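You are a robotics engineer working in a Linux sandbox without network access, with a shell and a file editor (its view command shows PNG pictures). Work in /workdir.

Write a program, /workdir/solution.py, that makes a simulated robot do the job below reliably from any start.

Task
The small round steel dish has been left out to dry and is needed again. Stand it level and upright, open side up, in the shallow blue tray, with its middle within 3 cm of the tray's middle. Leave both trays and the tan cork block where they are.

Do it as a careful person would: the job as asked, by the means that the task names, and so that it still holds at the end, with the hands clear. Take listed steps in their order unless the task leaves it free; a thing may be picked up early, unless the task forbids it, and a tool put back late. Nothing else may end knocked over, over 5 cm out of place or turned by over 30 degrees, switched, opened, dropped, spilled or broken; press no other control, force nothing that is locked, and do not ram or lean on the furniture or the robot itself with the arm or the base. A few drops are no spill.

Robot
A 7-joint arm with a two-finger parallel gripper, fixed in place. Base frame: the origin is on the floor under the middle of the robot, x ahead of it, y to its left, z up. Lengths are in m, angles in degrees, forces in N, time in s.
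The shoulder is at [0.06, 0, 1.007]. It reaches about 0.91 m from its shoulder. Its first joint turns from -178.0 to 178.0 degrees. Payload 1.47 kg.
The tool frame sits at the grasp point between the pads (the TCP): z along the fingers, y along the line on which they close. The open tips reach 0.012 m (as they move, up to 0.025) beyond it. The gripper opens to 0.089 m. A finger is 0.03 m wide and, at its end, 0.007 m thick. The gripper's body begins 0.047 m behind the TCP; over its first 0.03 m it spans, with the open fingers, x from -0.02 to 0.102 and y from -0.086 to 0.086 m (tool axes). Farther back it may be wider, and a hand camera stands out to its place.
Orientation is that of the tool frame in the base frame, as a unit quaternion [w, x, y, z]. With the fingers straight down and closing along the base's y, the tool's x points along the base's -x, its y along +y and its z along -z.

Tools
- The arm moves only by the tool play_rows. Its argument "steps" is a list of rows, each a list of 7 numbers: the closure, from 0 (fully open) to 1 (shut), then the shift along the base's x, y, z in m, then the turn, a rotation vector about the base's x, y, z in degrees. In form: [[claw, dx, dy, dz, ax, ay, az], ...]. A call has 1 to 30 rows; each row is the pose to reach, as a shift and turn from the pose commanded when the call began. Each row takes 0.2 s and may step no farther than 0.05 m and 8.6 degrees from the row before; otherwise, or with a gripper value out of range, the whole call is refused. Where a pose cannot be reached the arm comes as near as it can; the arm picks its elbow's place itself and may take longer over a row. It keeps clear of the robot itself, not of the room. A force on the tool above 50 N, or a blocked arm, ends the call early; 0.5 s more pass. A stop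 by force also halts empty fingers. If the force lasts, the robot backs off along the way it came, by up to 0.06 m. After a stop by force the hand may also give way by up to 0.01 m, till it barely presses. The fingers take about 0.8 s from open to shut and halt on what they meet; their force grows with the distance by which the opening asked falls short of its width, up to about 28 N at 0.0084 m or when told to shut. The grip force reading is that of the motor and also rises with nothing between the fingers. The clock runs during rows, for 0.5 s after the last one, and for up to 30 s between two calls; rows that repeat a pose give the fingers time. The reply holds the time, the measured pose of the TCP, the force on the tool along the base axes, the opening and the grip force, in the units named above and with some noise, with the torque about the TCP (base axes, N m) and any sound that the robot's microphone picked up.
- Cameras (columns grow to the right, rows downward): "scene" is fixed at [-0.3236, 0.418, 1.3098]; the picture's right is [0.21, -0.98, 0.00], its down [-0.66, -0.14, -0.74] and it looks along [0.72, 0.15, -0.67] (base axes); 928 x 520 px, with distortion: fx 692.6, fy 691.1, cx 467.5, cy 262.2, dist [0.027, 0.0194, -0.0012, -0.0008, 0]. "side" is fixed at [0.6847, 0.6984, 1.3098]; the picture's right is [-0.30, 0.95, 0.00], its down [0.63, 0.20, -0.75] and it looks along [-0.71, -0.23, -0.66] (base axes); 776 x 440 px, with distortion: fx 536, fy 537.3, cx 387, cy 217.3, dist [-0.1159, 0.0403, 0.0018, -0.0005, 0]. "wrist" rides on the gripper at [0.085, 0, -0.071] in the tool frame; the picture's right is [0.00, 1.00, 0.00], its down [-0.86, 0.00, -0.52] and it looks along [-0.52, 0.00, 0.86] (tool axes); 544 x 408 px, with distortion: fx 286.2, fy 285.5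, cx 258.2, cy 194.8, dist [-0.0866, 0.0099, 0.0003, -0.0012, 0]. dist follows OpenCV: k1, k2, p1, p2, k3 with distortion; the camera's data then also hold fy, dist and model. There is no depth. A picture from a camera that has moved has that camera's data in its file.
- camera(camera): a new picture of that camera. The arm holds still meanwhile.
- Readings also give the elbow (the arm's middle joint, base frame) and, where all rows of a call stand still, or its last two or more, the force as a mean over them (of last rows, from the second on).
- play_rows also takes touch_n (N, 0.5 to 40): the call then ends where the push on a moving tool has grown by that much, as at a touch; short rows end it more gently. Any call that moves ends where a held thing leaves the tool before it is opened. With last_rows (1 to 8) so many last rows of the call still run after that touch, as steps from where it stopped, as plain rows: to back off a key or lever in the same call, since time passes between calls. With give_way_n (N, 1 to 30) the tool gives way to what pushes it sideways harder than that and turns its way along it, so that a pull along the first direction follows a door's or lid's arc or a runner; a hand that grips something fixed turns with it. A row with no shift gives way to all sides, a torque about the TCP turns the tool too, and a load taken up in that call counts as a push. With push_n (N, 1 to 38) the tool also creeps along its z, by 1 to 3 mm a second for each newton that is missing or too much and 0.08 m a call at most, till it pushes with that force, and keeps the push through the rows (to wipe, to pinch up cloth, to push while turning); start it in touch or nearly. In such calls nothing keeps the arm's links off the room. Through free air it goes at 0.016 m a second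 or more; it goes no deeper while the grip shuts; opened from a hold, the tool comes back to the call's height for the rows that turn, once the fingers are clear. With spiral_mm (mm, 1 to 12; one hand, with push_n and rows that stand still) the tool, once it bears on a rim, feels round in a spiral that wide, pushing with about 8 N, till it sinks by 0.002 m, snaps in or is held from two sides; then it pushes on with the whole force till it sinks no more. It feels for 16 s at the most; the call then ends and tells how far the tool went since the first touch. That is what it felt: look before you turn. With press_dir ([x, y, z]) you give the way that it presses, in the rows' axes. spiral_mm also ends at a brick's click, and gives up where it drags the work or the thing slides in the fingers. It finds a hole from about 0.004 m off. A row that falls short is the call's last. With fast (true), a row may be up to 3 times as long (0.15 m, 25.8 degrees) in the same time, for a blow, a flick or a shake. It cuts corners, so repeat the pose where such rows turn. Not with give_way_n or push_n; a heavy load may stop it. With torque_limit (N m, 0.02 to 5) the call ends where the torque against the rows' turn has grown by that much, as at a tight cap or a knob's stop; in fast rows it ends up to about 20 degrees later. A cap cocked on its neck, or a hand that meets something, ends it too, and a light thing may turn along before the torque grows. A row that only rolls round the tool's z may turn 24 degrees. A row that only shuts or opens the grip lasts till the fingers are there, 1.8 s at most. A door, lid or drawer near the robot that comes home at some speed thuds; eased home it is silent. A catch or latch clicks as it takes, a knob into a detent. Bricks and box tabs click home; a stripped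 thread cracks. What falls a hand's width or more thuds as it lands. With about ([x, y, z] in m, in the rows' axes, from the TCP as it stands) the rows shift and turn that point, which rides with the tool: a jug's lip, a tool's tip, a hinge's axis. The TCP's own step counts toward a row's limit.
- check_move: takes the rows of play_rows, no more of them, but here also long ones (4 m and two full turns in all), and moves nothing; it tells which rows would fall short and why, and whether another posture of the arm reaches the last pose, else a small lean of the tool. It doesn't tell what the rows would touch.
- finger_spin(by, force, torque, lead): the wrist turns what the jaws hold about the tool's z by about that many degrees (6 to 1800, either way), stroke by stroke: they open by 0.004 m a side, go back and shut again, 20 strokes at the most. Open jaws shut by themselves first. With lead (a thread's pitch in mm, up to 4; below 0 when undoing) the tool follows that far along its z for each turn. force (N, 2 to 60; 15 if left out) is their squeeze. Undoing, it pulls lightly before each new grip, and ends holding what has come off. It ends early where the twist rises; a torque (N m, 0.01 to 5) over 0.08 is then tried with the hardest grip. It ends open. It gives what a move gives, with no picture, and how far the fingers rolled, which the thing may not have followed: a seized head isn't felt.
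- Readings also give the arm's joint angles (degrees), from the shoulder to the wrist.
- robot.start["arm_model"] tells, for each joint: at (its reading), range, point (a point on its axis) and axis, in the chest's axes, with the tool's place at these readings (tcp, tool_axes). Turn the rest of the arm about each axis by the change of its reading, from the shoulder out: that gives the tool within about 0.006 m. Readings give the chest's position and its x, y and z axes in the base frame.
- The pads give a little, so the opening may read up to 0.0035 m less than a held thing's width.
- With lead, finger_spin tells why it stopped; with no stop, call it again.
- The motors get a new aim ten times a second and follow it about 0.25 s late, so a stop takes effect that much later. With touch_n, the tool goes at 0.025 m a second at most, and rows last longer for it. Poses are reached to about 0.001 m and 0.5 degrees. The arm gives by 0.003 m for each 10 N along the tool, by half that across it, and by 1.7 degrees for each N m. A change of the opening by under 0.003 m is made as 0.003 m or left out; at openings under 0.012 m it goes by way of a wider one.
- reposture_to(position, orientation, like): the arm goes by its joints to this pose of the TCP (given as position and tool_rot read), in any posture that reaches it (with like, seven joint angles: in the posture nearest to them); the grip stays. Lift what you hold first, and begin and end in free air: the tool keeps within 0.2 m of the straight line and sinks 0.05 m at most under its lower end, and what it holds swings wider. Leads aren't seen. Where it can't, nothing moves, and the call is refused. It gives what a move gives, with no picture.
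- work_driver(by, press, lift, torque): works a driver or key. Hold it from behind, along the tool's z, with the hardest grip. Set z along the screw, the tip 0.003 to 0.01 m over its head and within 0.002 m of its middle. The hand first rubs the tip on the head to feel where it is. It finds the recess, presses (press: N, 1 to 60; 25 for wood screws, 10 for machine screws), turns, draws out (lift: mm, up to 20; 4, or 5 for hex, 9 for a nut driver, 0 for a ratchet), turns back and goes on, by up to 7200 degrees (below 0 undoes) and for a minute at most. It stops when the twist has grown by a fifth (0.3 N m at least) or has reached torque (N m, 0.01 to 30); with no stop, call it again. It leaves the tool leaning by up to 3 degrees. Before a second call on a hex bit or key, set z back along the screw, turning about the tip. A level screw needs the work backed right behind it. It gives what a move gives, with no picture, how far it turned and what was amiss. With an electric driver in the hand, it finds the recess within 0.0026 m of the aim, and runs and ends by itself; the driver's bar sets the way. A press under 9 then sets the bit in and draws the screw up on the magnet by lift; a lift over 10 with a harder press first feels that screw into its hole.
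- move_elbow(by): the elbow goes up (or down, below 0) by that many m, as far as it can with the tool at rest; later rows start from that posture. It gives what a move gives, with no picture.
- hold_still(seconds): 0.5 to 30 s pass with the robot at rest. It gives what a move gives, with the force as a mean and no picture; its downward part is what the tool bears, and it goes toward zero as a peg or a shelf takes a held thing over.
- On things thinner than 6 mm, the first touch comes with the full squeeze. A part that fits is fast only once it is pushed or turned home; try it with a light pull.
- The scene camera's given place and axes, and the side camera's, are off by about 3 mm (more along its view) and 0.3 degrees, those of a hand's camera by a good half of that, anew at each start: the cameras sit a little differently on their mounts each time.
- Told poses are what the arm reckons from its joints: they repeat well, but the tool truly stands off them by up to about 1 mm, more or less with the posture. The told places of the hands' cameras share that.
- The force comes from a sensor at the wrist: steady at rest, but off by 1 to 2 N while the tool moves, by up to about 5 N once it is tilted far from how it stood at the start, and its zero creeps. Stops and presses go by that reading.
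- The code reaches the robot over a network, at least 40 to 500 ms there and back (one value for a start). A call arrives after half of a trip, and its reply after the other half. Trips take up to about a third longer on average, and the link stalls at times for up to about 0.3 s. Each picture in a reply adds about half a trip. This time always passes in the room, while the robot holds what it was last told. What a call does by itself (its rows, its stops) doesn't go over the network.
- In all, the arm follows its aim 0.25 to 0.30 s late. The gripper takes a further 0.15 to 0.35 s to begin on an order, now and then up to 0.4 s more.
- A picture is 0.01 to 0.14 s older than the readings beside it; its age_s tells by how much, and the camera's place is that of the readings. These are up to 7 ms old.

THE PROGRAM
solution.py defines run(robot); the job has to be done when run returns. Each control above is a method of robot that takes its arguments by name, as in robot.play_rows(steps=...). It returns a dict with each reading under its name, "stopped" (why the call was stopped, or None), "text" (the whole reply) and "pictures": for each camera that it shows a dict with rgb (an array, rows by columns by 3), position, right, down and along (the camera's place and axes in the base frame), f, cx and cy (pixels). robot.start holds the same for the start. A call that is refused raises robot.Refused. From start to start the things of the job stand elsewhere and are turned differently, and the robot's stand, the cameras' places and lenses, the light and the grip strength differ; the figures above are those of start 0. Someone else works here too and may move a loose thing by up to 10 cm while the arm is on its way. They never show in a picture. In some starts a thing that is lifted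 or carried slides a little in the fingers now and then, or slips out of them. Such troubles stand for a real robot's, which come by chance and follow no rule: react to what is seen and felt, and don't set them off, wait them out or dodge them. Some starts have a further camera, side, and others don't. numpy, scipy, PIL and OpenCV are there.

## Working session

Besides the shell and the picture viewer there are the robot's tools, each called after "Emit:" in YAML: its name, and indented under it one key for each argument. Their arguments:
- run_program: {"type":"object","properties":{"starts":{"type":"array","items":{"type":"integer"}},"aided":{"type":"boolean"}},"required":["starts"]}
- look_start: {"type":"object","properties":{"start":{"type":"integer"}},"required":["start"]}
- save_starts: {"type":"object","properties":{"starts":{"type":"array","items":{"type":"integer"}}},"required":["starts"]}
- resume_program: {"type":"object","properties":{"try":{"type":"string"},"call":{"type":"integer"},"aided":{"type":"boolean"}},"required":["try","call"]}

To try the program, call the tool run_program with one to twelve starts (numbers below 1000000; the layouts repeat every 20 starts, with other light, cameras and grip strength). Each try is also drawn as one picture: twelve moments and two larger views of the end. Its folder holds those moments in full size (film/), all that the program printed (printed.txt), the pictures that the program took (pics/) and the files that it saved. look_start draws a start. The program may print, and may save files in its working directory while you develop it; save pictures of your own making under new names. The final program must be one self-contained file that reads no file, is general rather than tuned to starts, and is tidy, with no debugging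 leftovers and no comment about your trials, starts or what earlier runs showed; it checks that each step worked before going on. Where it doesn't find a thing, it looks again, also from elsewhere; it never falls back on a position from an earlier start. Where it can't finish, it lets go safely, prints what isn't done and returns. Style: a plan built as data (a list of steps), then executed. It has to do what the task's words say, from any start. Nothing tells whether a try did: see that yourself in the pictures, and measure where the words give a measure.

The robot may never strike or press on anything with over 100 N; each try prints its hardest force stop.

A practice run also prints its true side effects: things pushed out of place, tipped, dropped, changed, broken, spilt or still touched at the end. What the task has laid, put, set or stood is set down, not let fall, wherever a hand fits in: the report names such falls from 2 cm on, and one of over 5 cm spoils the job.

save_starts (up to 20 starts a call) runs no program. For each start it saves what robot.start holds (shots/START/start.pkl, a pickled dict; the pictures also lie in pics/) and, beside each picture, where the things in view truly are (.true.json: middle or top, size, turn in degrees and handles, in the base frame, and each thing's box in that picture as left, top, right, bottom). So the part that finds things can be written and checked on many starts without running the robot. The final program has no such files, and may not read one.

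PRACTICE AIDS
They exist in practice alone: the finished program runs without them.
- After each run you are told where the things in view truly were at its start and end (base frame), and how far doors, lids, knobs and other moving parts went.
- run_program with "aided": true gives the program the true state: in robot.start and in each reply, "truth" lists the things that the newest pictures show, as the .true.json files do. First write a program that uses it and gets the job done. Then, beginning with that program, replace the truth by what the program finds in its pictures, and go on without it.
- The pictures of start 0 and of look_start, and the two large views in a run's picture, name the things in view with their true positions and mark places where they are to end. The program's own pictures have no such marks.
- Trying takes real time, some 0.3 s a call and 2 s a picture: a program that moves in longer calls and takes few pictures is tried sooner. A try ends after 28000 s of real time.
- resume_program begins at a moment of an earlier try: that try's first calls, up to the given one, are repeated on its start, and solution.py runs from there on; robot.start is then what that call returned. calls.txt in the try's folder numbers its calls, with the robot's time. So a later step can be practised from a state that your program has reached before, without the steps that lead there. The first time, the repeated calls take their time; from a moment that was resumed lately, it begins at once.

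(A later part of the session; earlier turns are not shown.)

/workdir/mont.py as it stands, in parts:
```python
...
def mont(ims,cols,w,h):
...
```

```bash
cd /workdir; cat > vis.py <<'E'
import cv2
import numpy as np
from scipy.ndimage import maximum_filter
from scipy.spatial.transform import Rotation

UP = np.array([0.0, 0.0, 1.0])
SHOULDER = np.array([0.06, 0.0, 1.007])

# Shapes of the things (m).
RIM_RADIUS, FLOOR_RADIUS, FOOT_RADIUS, DISH_HEIGHT = 0.0432, 0.0370, 0.0385, 0.032
TRAY_HALF, TRAY_HEIGHT, TRAY_FLOOR, TRAY_FLARE = np.array([0.095, 0.065]), 0.024, 0.002, 0.003


def unit(v):
    return v / np.linalg.norm(v, axis=-1, keepdims=True)


def heading(angle):
    return np.stack([np.cos(angle), np.sin(angle), np.zeros_like(angle)], axis=-1)


class View:
    """One picture with its camera model and its edges."""

    def __init__(self, picture, hand=None):
        self.rgb = np.asarray(picture["rgb"], np.float32)
        self.height, self.width = self.rgb.shape[:2]
        self.origin = np.asarray(picture["position"], float)
        self.axes = np.array([picture["right"], picture["down"], picture["along"]], float)
        self.focal = np.array([picture["f"], picture.get("fy", picture["f"])], float)
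        self.centre = np.array([picture["cx"], picture["cy"]], float)
        self.dist = np.asarray(picture.get("dist", np.zeros(5)), float)
        self.free = np.ones((self.height, self.width), np.uint8)
        for corners in hand or []:
            hull = cv2.convexHull(np.int32(self.project(corners, limit=False)))
            cv2.fillConvexPoly(self.free, hull, 0)
        self.fields = {}
        red, green, blue = np.moveaxis(cv2.GaussianBlur(self.rgb, (0, 0), 0.8), 2, 0)
        self.blueness = (blue - red) / (blue + red + 12.0)
        self.edges = {"any": self.trace(np.sqrt(self.rgb + 4.0), 0.05, 0.10),
                      "blue": self.trace(np.clip(self.blueness, -0.1, 0.45)[..., None], 0.03, 0.03)}

    def project(self, points, limit=True):
        """Pixels of base-frame points; those far out of sight land outside the picture."""
        local = (points - self.origin) @ self.axes.T
        depth = np.maximum(local[..., 2], 1e-3)
        x, y = local[..., 0] / depth, local[..., 1] / depth
        k1, k2, p1, p2, k3 = self.dist
        r2 = np.minimum(x * x + y * y, 2.0)
        gain = 1 + r2 * (k1 + r2 * (k2 + r2 * k3))
        u = x * gain + 2 * p1 * x * y + p2 * (r2 + 2 * x * x)
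        v = y * gain + p1 * (r2 + 2 * y * y) + 2 * p2 * x * y
        return np.clip(np.stack([u, v], -1) * self.focal + self.centre, -3000, 3000)

    def rays(self, pixels):
        matrix = np.array([[self.focal[0], 0, self.centre[0]], [0, self.focal[1], self.centre[1]], [0, 0, 1]])
        flat = cv2.undistortPoints(np.asarray(pixels, float).reshape(-1, 1, 2), matrix, self.dist)[:, 0]
        return np.c_[flat, np.ones(len(flat))] @ self.axes

    def on_plane(self, rays, z):
        return self.origin[:2] + rays[:, :2] * ((z - self.origin[2]) / np.minimum(rays[:, 2:], -1e-3))

    def trace(self, image, floor, half):
        """Thin edges: their pixels, the direction across them and their strength from 0 to 1."""
        image = cv2.GaussianBlur(image, (0, 0), 1.0).reshape(self.height, self.width, -1)
        gy, gx = np.gradient(image, axis=(0, 1))
        xx, yy, xy = (gx * gx).mean(2), (gy * gy).mean(2), (gx * gy).mean(2)
        size = np.hypot(xx - yy, 2 * xy) ** 0.5
        angle = 0.5 * np.arctan2(2 * xy, xx - yy)
        rows, cols = np.nonzero((size > max(0.4 * floor, 1.5 * np.median(size))) & (self.free > 0))
        pixels, angle, peak = np.c_[cols, rows].astype(float), angle[rows, cols], size[rows, cols]
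        across = heading(angle)[:, :2]
        before, after = sample(size, pixels - across), sample(size, pixels + across)
        ridge = (peak > before) & (peak >= after)
        shift = 0.5 * (after - before) / np.maximum(2 * peak - before - after, 1e-9)
        pixels = pixels + across * shift[:, None]
        return pixels[ridge], angle[ridge], (peak ** 2 / (peak ** 2 + (half * 0.5) ** 2))[ridge]

    def field(self, kind, blur):
        """Edge directions as doubled-angle vectors, spread by `blur` pixels."""
        if (kind, blur) not in self.fields:
            pixels, angle, strength = self.edges[kind]
            vectors = strength[:, None] * heading(2 * angle)[:, :2]
            field = np.zeros((self.height + 2, self.width + 2, 2), np.float32)
            corner = np.floor(pixels).astype(int)
            for step in ((0, 0), (0, 1), (1, 0), (1, 1)):
                share = np.prod(1 - np.abs(pixels - corner - step), axis=1)
                np.add.at(field, (corner[:, 1] + step[1], corner[:, 0] + step[0]), vectors * share[:, None])
            self.fields[kind, blur] = cv2.GaussianBlur(field[:-2, :-2], (0, 0), blur) * (2.5 * blur)
        return self.fields[kind, blur]

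    def match(self, kind, points, tangents, slack):
        """How well edges within `slack` metres follow each model point, and whether it is in sight."""
        pixels = self.project(points)
        run = self.project(points + 1e-3 * tangents) - pixels
        cos2, sin2 = run[..., 1] ** 2 - run[..., 0] ** 2, -2 * run[..., 0] * run[..., 1]
        blur = slack * self.focal[0] / np.linalg.norm(points.reshape(-1, 3)[0] - self.origin)
        blur = 2 ** (np.round(2 * np.log2(np.clip(blur, 1.0, 32.0))) / 2)
        found = sample(self.field(kind, blur), pixels)
        agree = (found[..., 0] * cos2 + found[..., 1] * sin2) / (np.hypot(cos2, sin2) + 1e-9)
        return np.clip(agree, -0.2, 1.0), sample(self.free, pixels)


def sample(image, pixels):
    """Bilinear look-up; zero outside the picture."""
    flat = pixels.reshape(-1, 2).astype(np.float32)
    grid = np.resize(flat, (len(flat) // 1024 + 1, 1024, 2))
    values = cv2.remap(image, grid, None, cv2.INTER_LINEAR, borderValue=0)
    return values.reshape(-1, *image.shape[2:])[:len(flat)].reshape(pixels.shape[:-1] + image.shape[2:])


def climb(score, start, spread, slacks, count=160, rounds=4):
    """Maximise score(poses, slack) by sampling round the best poses, from coarse to fine."""
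    rng = np.random.default_rng(0)
    best, shape = np.array(start, float), np.diag(np.square(spread))
    for slack in slacks:
        for _ in range(rounds):
            poses = rng.multivariate_normal(best, shape, count, method="eigh")
            poses[0] = best
            elite = poses[np.argsort(-score(poses, slack))[:count // 8]]
            steps = elite - best
            best, shape = elite[:count // 16].mean(0), 0.3 * shape + 0.7 * steps.T @ steps / len(steps)
    return best, float(score(best[None], slacks[-1])[0])


# A dish pose is (x, y, z of the rim's middle, x and y of the unit axis that points out of the opening).

def dish_axis(poses):
    lean = poses[..., 3:5]
    return unit(np.concatenate([lean, np.sqrt(np.maximum(1 - (lean ** 2).sum(-1, keepdims=True), 0.05))], -1))


def dish_score(views, poses, slack, parts=False):
    """Share of the rim and of the visible bottom edge that the pictures' edges bear out."""
    axis = dish_axis(poses)[:, None]
    first = unit(np.cross([0.0, 1.0, 0.0], axis))
    turn = np.linspace(0, 2 * np.pi, 48, endpoint=False)[:, None]
    out = np.cos(turn) * first + np.sin(turn) * np.cross(axis, first)
    along, middle = np.cross(axis, out), poses[:, None, :3]
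    total = 0.0
    for view in views:
        rim, rim_seen = view.match("any", middle + RIM_RADIUS * out, along, slack)
        eye = view.origin - middle
        rise = np.maximum((eye * axis).sum(-1, keepdims=True), 1e-3)
        aside = eye - rise * axis
        crossing = FLOOR_RADIUS * out + (aside - FLOOR_RADIUS * out) * DISH_HEIGHT / (rise + DISH_HEIGHT)
        inside = np.linalg.norm(crossing, axis=-1) < RIM_RADIUS - 0.002
        outside = (aside * out).sum(-1) > RIM_RADIUS + 0.25 * rise[..., 0]
        bottom = np.where(outside[..., None], FOOT_RADIUS * out - DISH_HEIGHT * axis,
                          FLOOR_RADIUS * out - (DISH_HEIGHT - 0.001) * axis)
        low, low_seen = view.match("any", middle + bottom, along, slack)
        shown = inside | outside
        total = total + (rim.sum(1) + 0.6 * (low * shown).sum(1)) / np.maximum(
            rim_seen.sum(1) + 0.6 * (low_seen * shown).sum(1), 45)
    return total / len(views)
E
cat > data.py <<'E'
import pickle,glob,json,numpy as np
from scipy.spatial.transform import Rotation
def hand(r):
    w,x,y,z=r['tool_rot']; R=Rotation.from_quat([x,y,z,w]); p=np.array(r['position']); o=r['opening']/2
    tip=0.025-0.013*(r['opening']/0.089)**2
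    out=[]
    for s in (-1,1):
        a=[[x,s*y,z] for x in(-0.017,0.017) for y,z in((o-0.001,tip+0.001),(o+0.009,tip+0.001),(o-0.001,-0.03),(o+0.02,-0.02))]
        b=[[x,s*y,z] for x in(-0.02,0.02) for y,z in((o,tip-0.035),(o+0.02,tip-0.035),(0.0,-0.047),(0.09,-0.047),(0.075,-0.035))]
        out+= [p+R.apply(a),p+R.apply(b)]
    return out
def logs(pat='runs/004_start*'):
    for d in sorted(glob.glob(pat)):
        for tag,pics,T,r in pickle.load(open(d+'/log.pkl','rb')):
            yield d,tag,pics,T,r
E
cat > t1.py <<'E'
from vis import *; from data import *; from mont import mont
import time
ims=[]
for d,tag,pics,T,r in logs('runs/004_start[14]'):
    if 'wrist' in pics and tag.split()[0] in('lookA','low','carry') and len(ims)<6:
        t=time.time(); v=View(pics['wrist'],hand(r)); print(time.time()-t,len(v.edges['any'][0]))
        im=pics['wrist']['rgb'][...,::-1].copy(); im[v.free==0]+=np.uint8([60,0,0])
        for k,c in(('any',(0,1,0)),('blue',(0,0,1))):
            px,a,s=v.edges[k]; q=np.clip(np.round(px).astype(int),0,[543,407]); im[q[:,1],q[:,0]]=s[:,None]*np.array(c)*255
        ims.append(im)
cv2.imwrite('v/z.png',mont(ims,3,544,408))
E
python3 t1.py
```

```text
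0.06314921379089355 13726
0.052884578704833984 12651
0.050023794174194336 12080
0.04571652412414551 11291
0.04517865180969238 13556
0.05751848220825195 12741
```

View /workdir/v/z.png

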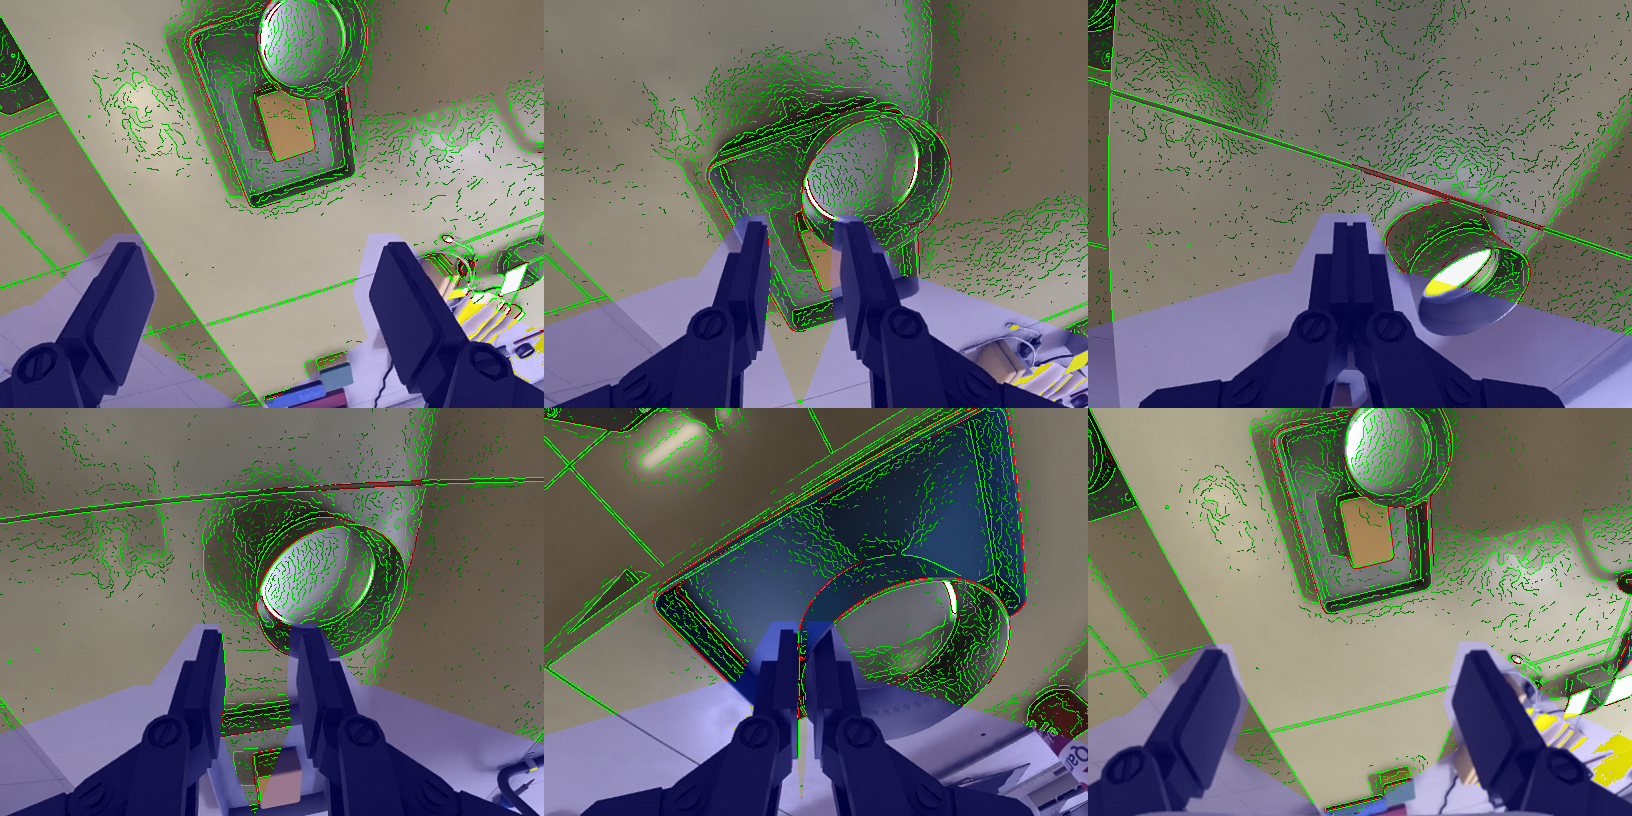

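```bash
cd /workdir; python3 - <<'E'
s=open('vis.py').read()
a=s.index('    def trace('); b=s.index('    def field(')
s=s[:a]+'''    def trace(self, image, clear):
        """Thin edges: pixels, direction across and strength (0 to 1, a half at the slope `clear`)."""
        fine, soft = (cv2.GaussianBlur(image, (0, 0), s).reshape(self.height, self.width, -1) for s in (1, 3))
        gy, gx = np.gradient(fine, axis=(0, 1))
        xx, yy, xy = (gx * gx).mean(2), (gy * gy).mean(2), (gx * gy).mean(2)
        size = np.hypot(xx - yy, 2 * xy) ** 0.5
        sharp = np.minimum(size, 1.8 * np.sqrt(np.square(np.gradient(fine - soft, axis=(0, 1))).sum(0).mean(2)))
        grain = np.median(sharp)
        rows, cols = np.nonzero((sharp > max(0.5 * clear, 2 * grain)) & (self.free > 0))
        pixels, peak = np.c_[cols, rows].astype(float), size[rows, cols]
        angle = 0.5 * np.arctan2(2 * xy, xx - yy)[rows, cols]
        across = heading(angle)[:, :2]
        before, after = sample(size, pixels - across), sample(size, pixels + across)
        ridge = (peak > before) & (peak >= after)
        pixels += across * (0.5 * (after - before) / np.maximum(2 * peak - before - after, 1e-9))[:, None]
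        strength = 1 / (1 + (max(clear, 3 * grain) / sharp[rows, cols]) ** 2)
        return pixels[ridge], angle[ridge], strength[ridge]

'''+s[b:]
s=s.replace("np.sqrt(self.rgb + 4.0), 0.05, 0.10)","np.sqrt(self.rgb + 4.0), 0.06)").replace("[..., None], 0.03, 0.03)",", 0.025)")
open('vis.py','w').write(s)
s=open('data.py').read()
s=s.replace("(0.09,-0.047),(0.075,-0.035))","(0.058+0.6*o,-0.05),(0.045+0.6*o,-0.038))").replace("for x in(-0.02,0.02) for y,z in((o,tip-0.035),(o+0.02,tip-0.035)","for x in(-0.016,0.016) for y,z in((o,tip-0.04),(o+0.018,tip-0.04)").replace("(o+0.02,-0.02)","(o+0.018,-0.015)").replace("(-0.017,0.017)","(-0.016,0.016)")
open('data.py','w').write(s)
E
python3 t1.py
cat > t2.py <<'E'
from vis import *; from data import *; import vis,time,sys
V=[(d,tag,View(pics['wrist'],hand(r)),T['steel alcohol dish']) for d,tag,pics,T,r in logs() if 'wrist' in pics and tag.split()[0] in('lookB','low','down','lift','carry','up','set')]
rng=np.random.default_rng(1)
res={}
for d,tag,v,D in V:
    c=np.array(D['centre']); t=time.time()
    p,s=climb(lambda P,k:dish_score([v],P,k),np.r_[c+[0,0,0.016]+rng.normal(0,0.002,3),0,0],[.003,.003,.003,.05,.05],(0.002,0.001,0.0005))
    e=(p[:3]-0.016*dish_axis(p)-c)*1000; tilt=np.degrees(np.arcsin(np.hypot(*p[3:])))
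    res.setdefault(tag,[]).append([*e,tilt-D['tilt'],s,time.time()-t])
np.set_printoptions(precision=2,suppress=True)
for k,x in res.items(): x=np.array(x); print(k,x.mean(0),x.std(0),x[:,4].min())
E
python3 t2.py
```

```text
0.10389328002929688 11493
0.07368063926696777 8931
0.07290887832641602 8111
0.07371258735656738 7774
0.07415652275085449 11937
0.08063340187072754 9886
lookB wrist [-1.09  1.57  0.2   2.95  0.67  0.1 ] [1.12 1.28 1.88 0.4  0.03 0.02] 0.6079687003997383
low wrist [-1.16  2.23  1.01  0.26  0.63  0.11] [1.   1.34 1.9  0.76 0.05 0.02] 0.5619217170542943
down wrist [-0.61  1.92  0.97  0.4   0.68  0.12] [0.98 1.06 2.08 0.6  0.03 0.03] 0.6215364324384187
lift wrist [-0.31  1.9   0.39  0.51  0.6   0.13] [1.23 1.21 2.32 0.43 0.03 0.02] 0.5548052094960159
carry wrist [-0.55  1.47  0.48  1.01  0.65  0.14] [1.62 1.53 1.74 1.33 0.03 0.04] 0.6075889867643046
set wrist [-1.35  1.08  0.46  1.28  0.67  0.14] [0.91 1.56 1.68 0.9  0.03 0.04] 0.5971601467217797
up wrist [-0.89  0.49  0.06  3.15  0.76  0.09] [1.9  1.26 2.86 0.76 0.02 0.02] 0.7195444841243227
```

View /workdir/v/z.png

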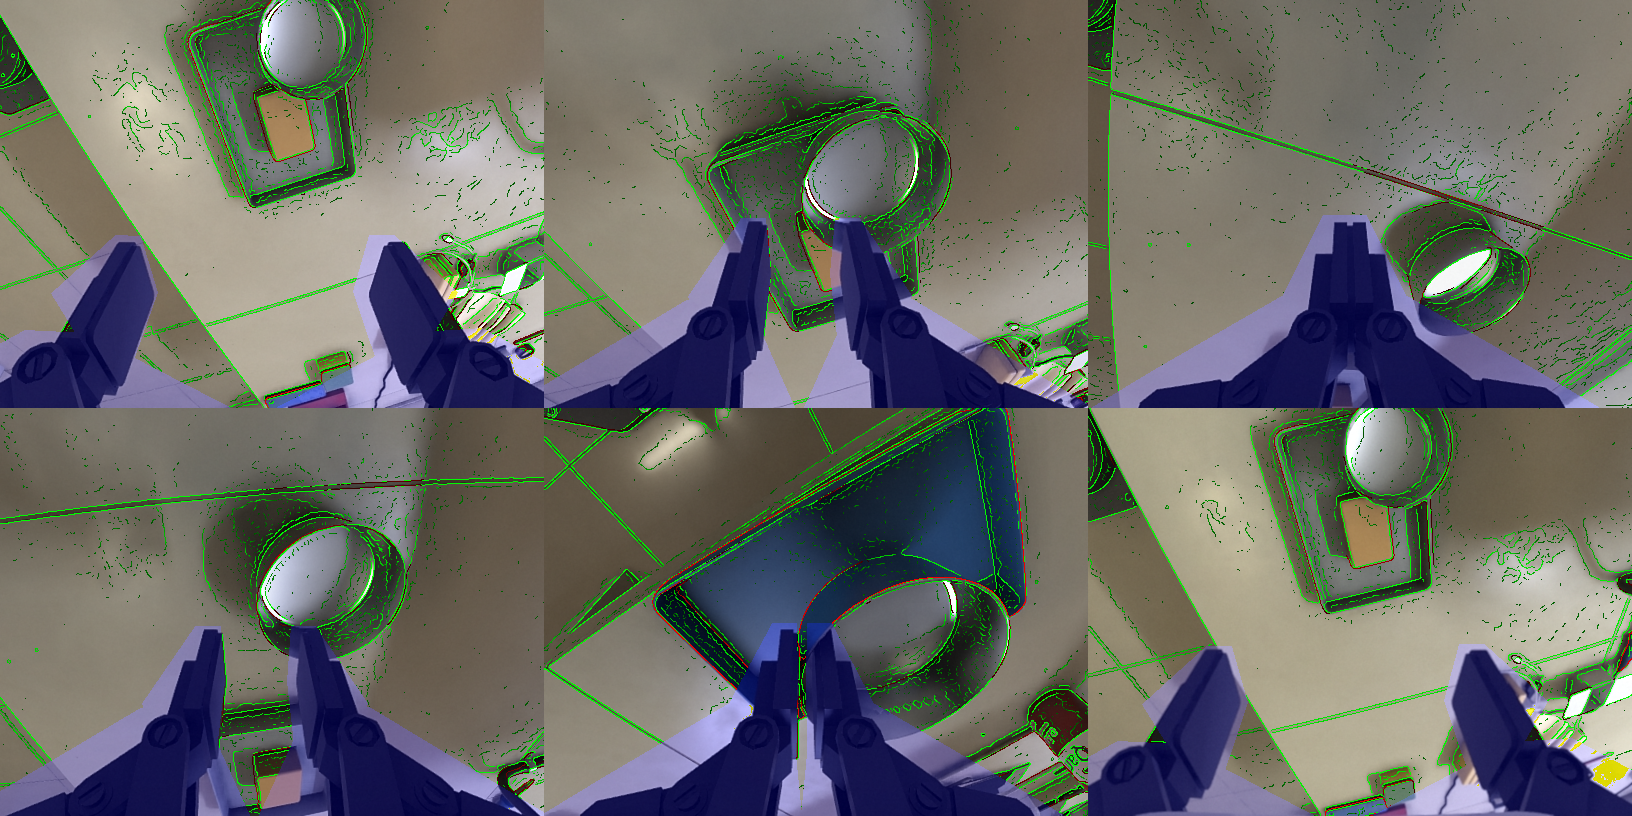

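```bash
cd /workdir; sed -i 's/(DISH_HEIGHT - 0.001) \* axis/DISH_DEPTH * axis/; s/^TRAY_HALF,/DISH_DEPTH = 0.031\nTRAY_HALF,/' vis.py
cat > t3.py <<'E'
from vis import *; from data import *; import vis,time,sys
from scipy.optimize import minimize
G={}
for d,tag,pics,T,r in logs():
    if 'wrist' in pics and tag.split()[0] in('lookA','lookB','low','down') and T['steel alcohol dish']['tilt']==3: G.setdefault(d,[T['steel alcohol dish']]).append(View(pics['wrist'],hand(r)))
np.set_printoptions(precision=2,suppress=True)
out=[]
for d,(D,*vs) in G.items():
    c=np.array(D['centre'])
    def f(x):
        vis.RIM_RADIUS,vis.FLOOR_RADIUS,vis.DISH_DEPTH,vis.FOOT_RADIUS=x[5:9]/1000
        return -dish_score(vs,np.r_[c+[0,0,0.016]+x[:3]/1000,x[3:5]/57.3][None],0.0007)[0]
    vis.RIM_RADIUS,vis.FLOOR_RADIUS,vis.DISH_DEPTH,vis.FOOT_RADIUS=.0432,.037,.031,.0385
    p,s=climb(lambda P,k:dish_score(vs,P,k),np.r_[c+[0,0,0.016],0,0],[.003,.003,.003,.05,.05],(0.002,0.001,0.0005))
    x=np.r_[(p[:3]-c-[0,0,.016])*1000,p[3:]*57.3,43.2,37,31,38.5]
    x,s2=climb(lambda P,k:-np.array([f(q) for q in P]),x,[.7]*5+[.4,1.5,1.5,1],[0],count=96,rounds=10)
    print(d,x,s,s2); out.append(x)
print(np.mean(out,0))
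E
python3 t3.py
```

```text
runs/004_start1 [-1.68  3.89  3.9  -1.85  2.51 43.16 37.96 27.84 38.24] 0.6801530666937319 0.7856909710261673
runs/004_start16 [-1.2   0.65 -0.09 -2.41  0.49 43.16 37.67 27.39 38.43] 0.5854476888987814 0.6957011372560697
runs/004_start19 [ 0.15  2.4  -2.72 -2.15  2.93 43.22 37.76 27.75 38.55] 0.658885216785799 0.7706049602736178
runs/004_start2 [-3.27 -0.07  2.43 -2.6   0.31 43.11 37.57 27.03 38.37] 0.6375234990815799 0.7527878978228946
runs/004_start3 [-3.92  1.6   0.55 -1.83  2.66 42.76 37.61 27.6  38.07] 0.6261497741050146 0.7377934723871689
runs/004_start4 [-3.05  3.15  2.1  -1.86  2.16 43.05 37.97 27.34 38.5 ] 0.5842705241405937 0.7110517707500636
runs/004_start5 [-1.34  3.7   1.08 -2.82  1.95 42.99 37.64 28.01 38.31] 0.6039783210937933 0.6927392944644292
runs/004_start6 [-2.51  3.75  2.14 -2.02  2.33 43.1  37.88 27.96 38.14] 0.5918469421287003 0.7153882762735413
[-2.1   2.38  1.17 -2.19  1.92 43.07 37.76 27.62 38.32]
```

```bash
cd /workdir; python3 - <<'E'
s=open('vis.py').read()
s=s.replace("0.0432, 0.0370, 0.0385, 0.032","0.0431, 0.0378, 0.0383, 0.032").replace("DISH_DEPTH = 0.031","DISH_DEPTH = 0.0276")
s=s.replace("np.clip(self.blueness, -0.1, 0.45)","np.clip(self.blueness, 0.1, 0.4)")
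s+='''

def dish_guesses(views, table, near=None, count=6):
    """Places where many edges vote for a level circle of the rim's size."""
    cell, size = 0.004, 450
    corner = SHOULDER[:2] - cell * size / 2
    levels = table + np.arange(0.032, 0.075, 0.007)
    votes = np.zeros((len(levels), size, size), np.float32)
    for view in views:
        pixels, angle, strength = view.edges["any"]
        run = heading(angle + np.pi / 2)[:, :2]
        rays, next_rays = view.rays(pixels), view.rays(pixels + run)
        for level, z in zip(votes, levels):
            points = view.on_plane(rays, z)
            step = view.on_plane(next_rays, z) - points
            length = np.linalg.norm(step, axis=1) + 1e-9
            across = step[:, ::-1] * [1, -1] / length[:, None]
            middles = np.vstack([points + RIM_RADIUS * across, points - RIM_RADIUS * across])
            tally = np.histogram2d(*((middles - corner) / cell).T, bins=size, range=[[0, size]] * 2,
                                   weights=np.tile(strength * np.minimum(length, cell), 2))[0]
            level += cv2.GaussianBlur(tally, (0, 0), 1.2) - cv2.GaussianBlur(tally, (0, 0), 6)
    places = corner + cell * (np.moveaxis(np.indices((size, size)), 0, -1) + 0.5)
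    span = np.linalg.norm(places - SHOULDER[:2], axis=-1)
    allowed = (span > 0.3) & (span < 0.88)
    if near is not None:
        allowed &= np.linalg.norm(places - near[:2], axis=-1) < 0.16
    best = votes.max(0) * allowed
    peaks = np.argwhere((best == maximum_filter(best, 7)) & (best > 0))
    peaks = peaks[np.argsort(-best[tuple(peaks.T)])[:count]]
    return [np.r_[places[i, j], levels[votes[:, i, j].argmax()], 0, 0] for i, j in peaks]


def fit_dish(views, table, guess, spread, slacks):
    def score(poses, slack):
        lean = np.minimum(np.hypot(poses[:, 3], poses[:, 4]), 0.95)
        lowest = poses[:, 2] - DISH_HEIGHT * np.sqrt(1 - lean ** 2) - FOOT_RADIUS * lean
        return dish_score(views, poses, slack) - 20 * np.maximum(table - 0.008 - lowest, 0)
    return climb(score, guess, spread, slacks)


# A tray pose is (x, y, z of the middle of its underside, direction of its long sides).

def tray_score(views, poses, slack):
    """Share of the tray's outline that the edges of blue things bear out, for each view."""
    sides = [(sign * np.eye(2)[k], TRAY_HALF[k], TRAY_HALF[1 - k] - 0.014) for k in (0, 1) for sign in (1, -1)]
    normals = np.repeat([normal for normal, _, _ in sides], 12, axis=0)
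    spots = np.array([normal * out + normal[::-1] * half * t
                      for normal, out, half in sides for t in np.linspace(-1, 1, 12)])
    frame = np.stack([heading(poses[:, 3]), heading(poses[:, 3] + np.pi / 2)], 1)
    normals, spots = normals @ frame, poses[:, None, :3] + spots @ frame
    scores = []
    for view in views:
        eye = view.origin - spots
        facing = (eye * normals).sum(-1) > eye[..., 2] * TRAY_FLARE / TRAY_HEIGHT
        outline = spots + np.where(facing[..., None], -TRAY_FLARE * normals, TRAY_HEIGHT * UP)
        found, seen = view.match("blue", outline, np.cross(UP, normals), slack)
        scores.append(found.sum(1) / 48)
    return np.array(scores)


def find_tray(views, table=None):
    """The blue tray's pose and the best single view's support for it."""
    guesses = []
    for view in views:
        count, labels, stats, _ = cv2.connectedComponentsWithStats(np.uint8(view.blueness > 0.22))
        for label in 1 + np.argsort(-stats[1:, cv2.CC_STAT_AREA])[:2]:
            if stats[label, cv2.CC_STAT_AREA] < 300:
                continue
            rays = view.rays(cv2.convexHull(np.int32(np.argwhere(labels == label)[:, ::-1])))
            z = table
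            if z is None:
                size = cv2.minAreaRect(np.float32(view.on_plane(rays, view.origin[2] - 1)))[1]
                z = view.origin[2] - 0.205 / max(size) - TRAY_HEIGHT / 2
            middle = cv2.minAreaRect(np.float32(view.on_plane(rays, z + TRAY_HEIGHT / 2)))[0]
            if np.linalg.norm(middle - SHOULDER[:2]) < 1.0:
                guesses.append((view, np.r_[middle, z, 0.0]))
    best = None, 0.0
    for view, guess in guesses:
        shifts = np.arange(-0.06, 0.061, 0.012)
        grid = guess + np.stack(np.meshgrid(shifts, shifts, 0, np.radians(np.arange(0, 180, 10))), -1).reshape(-1, 4)
        pose = grid[tray_score([view], grid, 0.008)[0].argmax()]
        if table is None:
            def along_sight(steps):
                return np.c_[pose[:3] + (pose[:3] - view.origin) * steps[:, :1] + steps[:, 1:3] @ np.eye(3)[:2],
                             pose[3] + steps[:, 3]]
            steps, _ = climb(lambda s, slack: tray_score(views, along_sight(s), slack).sum(0),
                             np.zeros(4), [0.05, 0.006, 0.006, 0.08], (0.01, 0.005))
            pose = along_sight(steps[None])[0]
        pose, score = climb(lambda p, slack: tray_score(views, p, slack).sum(0),
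                            pose, [0.006, 0.006, 0.004, 0.06], (0.006, 0.003))
        if score > best[1]:
            best = pose, score
    if best[0] is None:
        return best
    return best[0], float(tray_score(views, best[0][None], 0.005).max())
'''
open('vis.py','w').write(s)
E
cat > t4.py <<'E'
from vis import *; from data import *; import vis,time,sys
np.set_printoptions(precision=2,suppress=True,linewidth=200)
for s in map(int,sys.argv[2:]):
    st=pickle.load(open(f'shots/{s}/start.pkl','rb')); T={}
    for f in glob.glob(f'shots/{s}/pics/*.true.json'):
        for t in json.load(open(f))['things']: T[t['name']]=t
    t0=time.time()
    vs=[View(p,hand(st) if k=='wrist' else None) for k,p in st['pictures'].items() if k in sys.argv[1]]
    p,q=find_tray(vs); t1=time.time()
    e=(p[:3]-T['board tray']['top']+[0,0,.002])*1000; ey=(np.degrees(p[3])-T['board tray']['yaw']+90)%180-90
    c=np.array(T['steel alcohol dish']['centre'])+[0,0,.016]
    R=[fit_dish(vs,p[2],g,[.004,.004,.005,.03,.03],(0.004,0.003)) for g in dish_guesses(vs,p[2])]
    ok=[np.linalg.norm(r[0][:2]-c[:2])<0.02 for r in R]; b=int(np.argmax([r[1] for r in R]))
    print(s,'tray',e.round(),'%.1f q %.2f'%(ey,q),'dish',b,((R[b][0][:3]-c)*1000).round(),'%.2f'%R[b][1],'other %.2f'%max(r[1] for r,o in zip(R,ok) if not o),'t %.1f %.1f'%(t1-t0,time.time()-t1))
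E
python3 t4.py scene,wrist $(seq 0 19); python3 t4.py scene,side,wrist $(seq 0 19)
```

```text
0 tray [-7. -3.  9.] 0.3 q 0.56 dish 0 [-3. -4.  3.] 0.76 other 0.35 t 0.7 0.7
1 tray [-4.  0.  3.] -0.4 q 0.96 dish 0 [-2. -1.  1.] 0.81 other 0.29 t 0.4 0.9
2 tray [-34. -13. -26.] -0.2 q 0.87 dish 0 [-13.  -6. -14.] 0.55 other 0.40 t 0.4 1.0
3 tray [-15. -10.  -9.] 0.6 q 0.99 dish 0 [-4. -2.  2.] 0.89 other 0.40 t 0.3 0.6
4 tray [-9. -4. -0.] 0.2 q 0.95 dish 0 [-7. -0.  2.] 0.77 other 0.36 t 0.4 0.7
5 tray [-24.  48. -39.] 0.2 q 0.87 dish 3 [ 0.  5. -3.] 0.81 other 0.55 t 0.3 0.6
6 tray [-12.  -3.  10.] -0.3 q 0.94 dish 0 [-13.   1.   5.] 0.70 other 0.44 t 0.5 0.9
7 tray [-19.  24. -32.] -0.3 q 0.86 dish 0 [ 0.  4. -5.] 0.77 other 0.49 t 0.4 0.6
8 tray [ 6.  7. -5.] 0.5 q 0.70 dish 0 [ 1.  3. -5.] 0.67 other 0.33 t 0.6 0.9
9 tray [-2.  8. -3.] 0.6 q 0.94 dish 0 [-5. 12.  2.] 0.48 other 0.36 t 0.5 0.6
10 tray [-11.  21. -11.] 0.1 q 0.91 dish 0 [ 0.  7. -1.] 0.51 other 0.40 t 0.3 0.6
11 tray [-0. -7.  2.] 1.0 q 0.87 dish 0 [-3. -3.  4.] 0.86 other 0.43 t 0.3 0.6
12 tray [-29.  -2. -25.] 0.2 q 0.90 dish 0 [-1. -0. -3.] 0.77 other 0.33 t 0.3 0.5
13 tray [-19.  -8. -18.] 0.1 q 0.90 dish 0 [-3.  2. -3.] 0.69 other 0.52 t 0.3 0.6
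14 tray [-0.  1. -1.] 0.6 q 0.77 dish 0 [-0.  2.  1.] 0.79 other 0.42 t 0.4 0.6
15 tray [  9.  -1. -19.] 0.1 q 0.94 dish 0 [-0.  2. -2.] 0.58 other 0.36 t 0.3 0.6
16 tray [ 20.  -6. -19.] -0.9 q 0.96 dish 1 [ 6. -7. -1.] 0.39 other 0.24 t 0.3 0.6
17 tray [ 7. -1. -4.] -0.3 q 0.81 dish 2 [ 4. -0.  0.] 0.47 other 0.33 t 0.4 0.6
18 tray [-0.  1. -3.] -0.6 q 0.67 dish 0 [-1. -1.  1.] 0.81 other 0.35 t 0.4 0.6
19 tray [-23.   4. -24.] 0.4 q 0.88 dish 0 [-4. -1. -1.] 0.82 other 0.46 t 0.3 0.6
0 tray [-1. -3. -1.] 0.2 q 0.77 dish 0 [-1. -2.  1.] 0.78 other 0.33 t 0.7 0.9
1 tray [-3.  1.  3.] -0.4 q 0.97 dish 0 [-1. -1.  1.] 0.75 other 0.35 t 0.6 0.9
2 tray [-0. -1.  1.] 0.4 q 0.66 dish 0 [-2. -0.  3.] 0.70 other 0.43 t 0.5 0.9
3 tray [-1. -4.  9.] 0.8 q 0.93 dish 0 [-3. -1.  1.] 0.69 other 0.25 t 0.5 0.9
4 tray [-9. -4.  0.] 0.2 q 0.94 dish 0 [-6. -1.  2.] 0.66 other 0.37 t 0.6 0.9
5 tray [-3.  0. -2.] 0.4 q 0.66 dish 0 [-1.  2. -1.] 0.73 other 0.40 t 0.7 0.9
6 tray [-7. -7. 12.] 0.0 q 0.83 dish 0 [-6.  1.  2.] 0.60 other 0.26 t 0.7 0.9
7 tray [1. 3. 6.] -0.6 q 0.87 dish 0 [-2.  1. -2.] 0.76 other 0.44 t 0.5 0.9
8 tray [-2. -2. -4.] 0.2 q 0.69 dish 0 [-2. -1. -2.] 0.71 other 0.35 t 0.7 0.9
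9 tray [-5.  1. -3.] 0.6 q 0.75 dish 0 [-4. 10.  1.] 0.41 other 0.27 t 0.7 0.9
10 tray [0. 7. 5.] 0.3 q 0.82 dish 0 [3. 4. 4.] 0.52 other 0.37 t 0.5 0.9
11 tray [-1.  0.  5.] 1.1 q 0.72 dish 0 [-2. -1.  1.] 0.79 other 0.43 t 0.6 1.0
12 tray [ 2. -1. -2.] -0.1 q 0.75 dish 0 [-0. -1. -1.] 0.62 other 0.32 t 0.6 0.9
13 tray [-3.  1. -2.] 0.4 q 0.84 dish 0 [-2.  1. -1.] 0.65 other 0.41 t 0.5 0.9
14 tray [-1.  1. -2.] 0.4 q 0.78 dish 0 [-1.  2.  1.] 0.71 other 0.35 t 0.6 0.9
15 tray [-2.  2. -1.] 0.1 q 0.89 dish 0 [-2.  2. -1.] 0.64 other 0.35 t 0.5 0.9
16 tray [ 5. -5.  2.] -0.5 q 0.89 dish 0 [ 2. -4.  5.] 0.48 other 0.24 t 0.5 1.2
17 tray [ 3. -1.  1.] 0.1 q 0.80 dish 0 [-1.  1.  5.] 0.55 other 0.22 t 0.9 1.3
18 tray [-1.  1. -3.] -0.4 q 0.77 dish 0 [-1. -0.  0.] 0.81 other 0.34 t 0.7 0.9
19 tray [-6. -3. -3.] 0.2 q 0.75 dish 0 [-4. -1. -2.] 0.69 other 0.38 t 0.6 0.9
```

```bash
cd /workdir; cat > t5.py <<'E'
from vis import *; from data import *; import vis,time,sys
np.set_printoptions(precision=2,suppress=True,linewidth=200)
G={'wrist':[],'fixed':[]}
for d,tag,pics,T,r in logs():
    if tag in('up wrist',): G['wrist'].append((View(pics['wrist'],hand(r)),T['board tray']))
for s in range(20):
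    st=pickle.load(open(f'shots/{s}/start.pkl','rb'))
    T=[t for t in json.load(open(f'shots/{s}/pics/000_scene.true.json'))['things'] if t['name']=='board tray'][0]
    G['fixed'].append((View(st['pictures']['scene']),T))
for k,L in G.items():
    out=[]
    for v,T in L:
        p0=np.r_[np.array(T['top'])-[0,0,.002],np.radians(T['yaw'])]
        def f(x,slack):
            vis.TRAY_HALF=x[3:5]/1000; vis.TRAY_FLARE=x[5]/1000
            return tray_score([v],(p0+[x[0]/1000,x[1]/1000,0,x[2]/100])[None],slack)[0,0]
        x,s=climb(lambda P,sl:np.array([f(q,sl) for q in P]),[0,0,0,94,64,3],[3,3,1,1.5,1.5,1.5],(0.003,0.001),count=96,rounds=6)
        out.append([*x,s])
    print(k,np.median(out,0),np.std(out,0))
E
python3 t5.py
```

```text
wrist [-2.01  0.74 -0.15 93.75 63.63  2.93  0.91] [1.36 1.28 0.6  0.96 0.36 1.14 0.03]
fixed [-1.25 -0.51 -0.03 93.63 62.95  4.48  0.82] [6.03 5.14 0.55 1.53 1.83 2.34 0.07]
```

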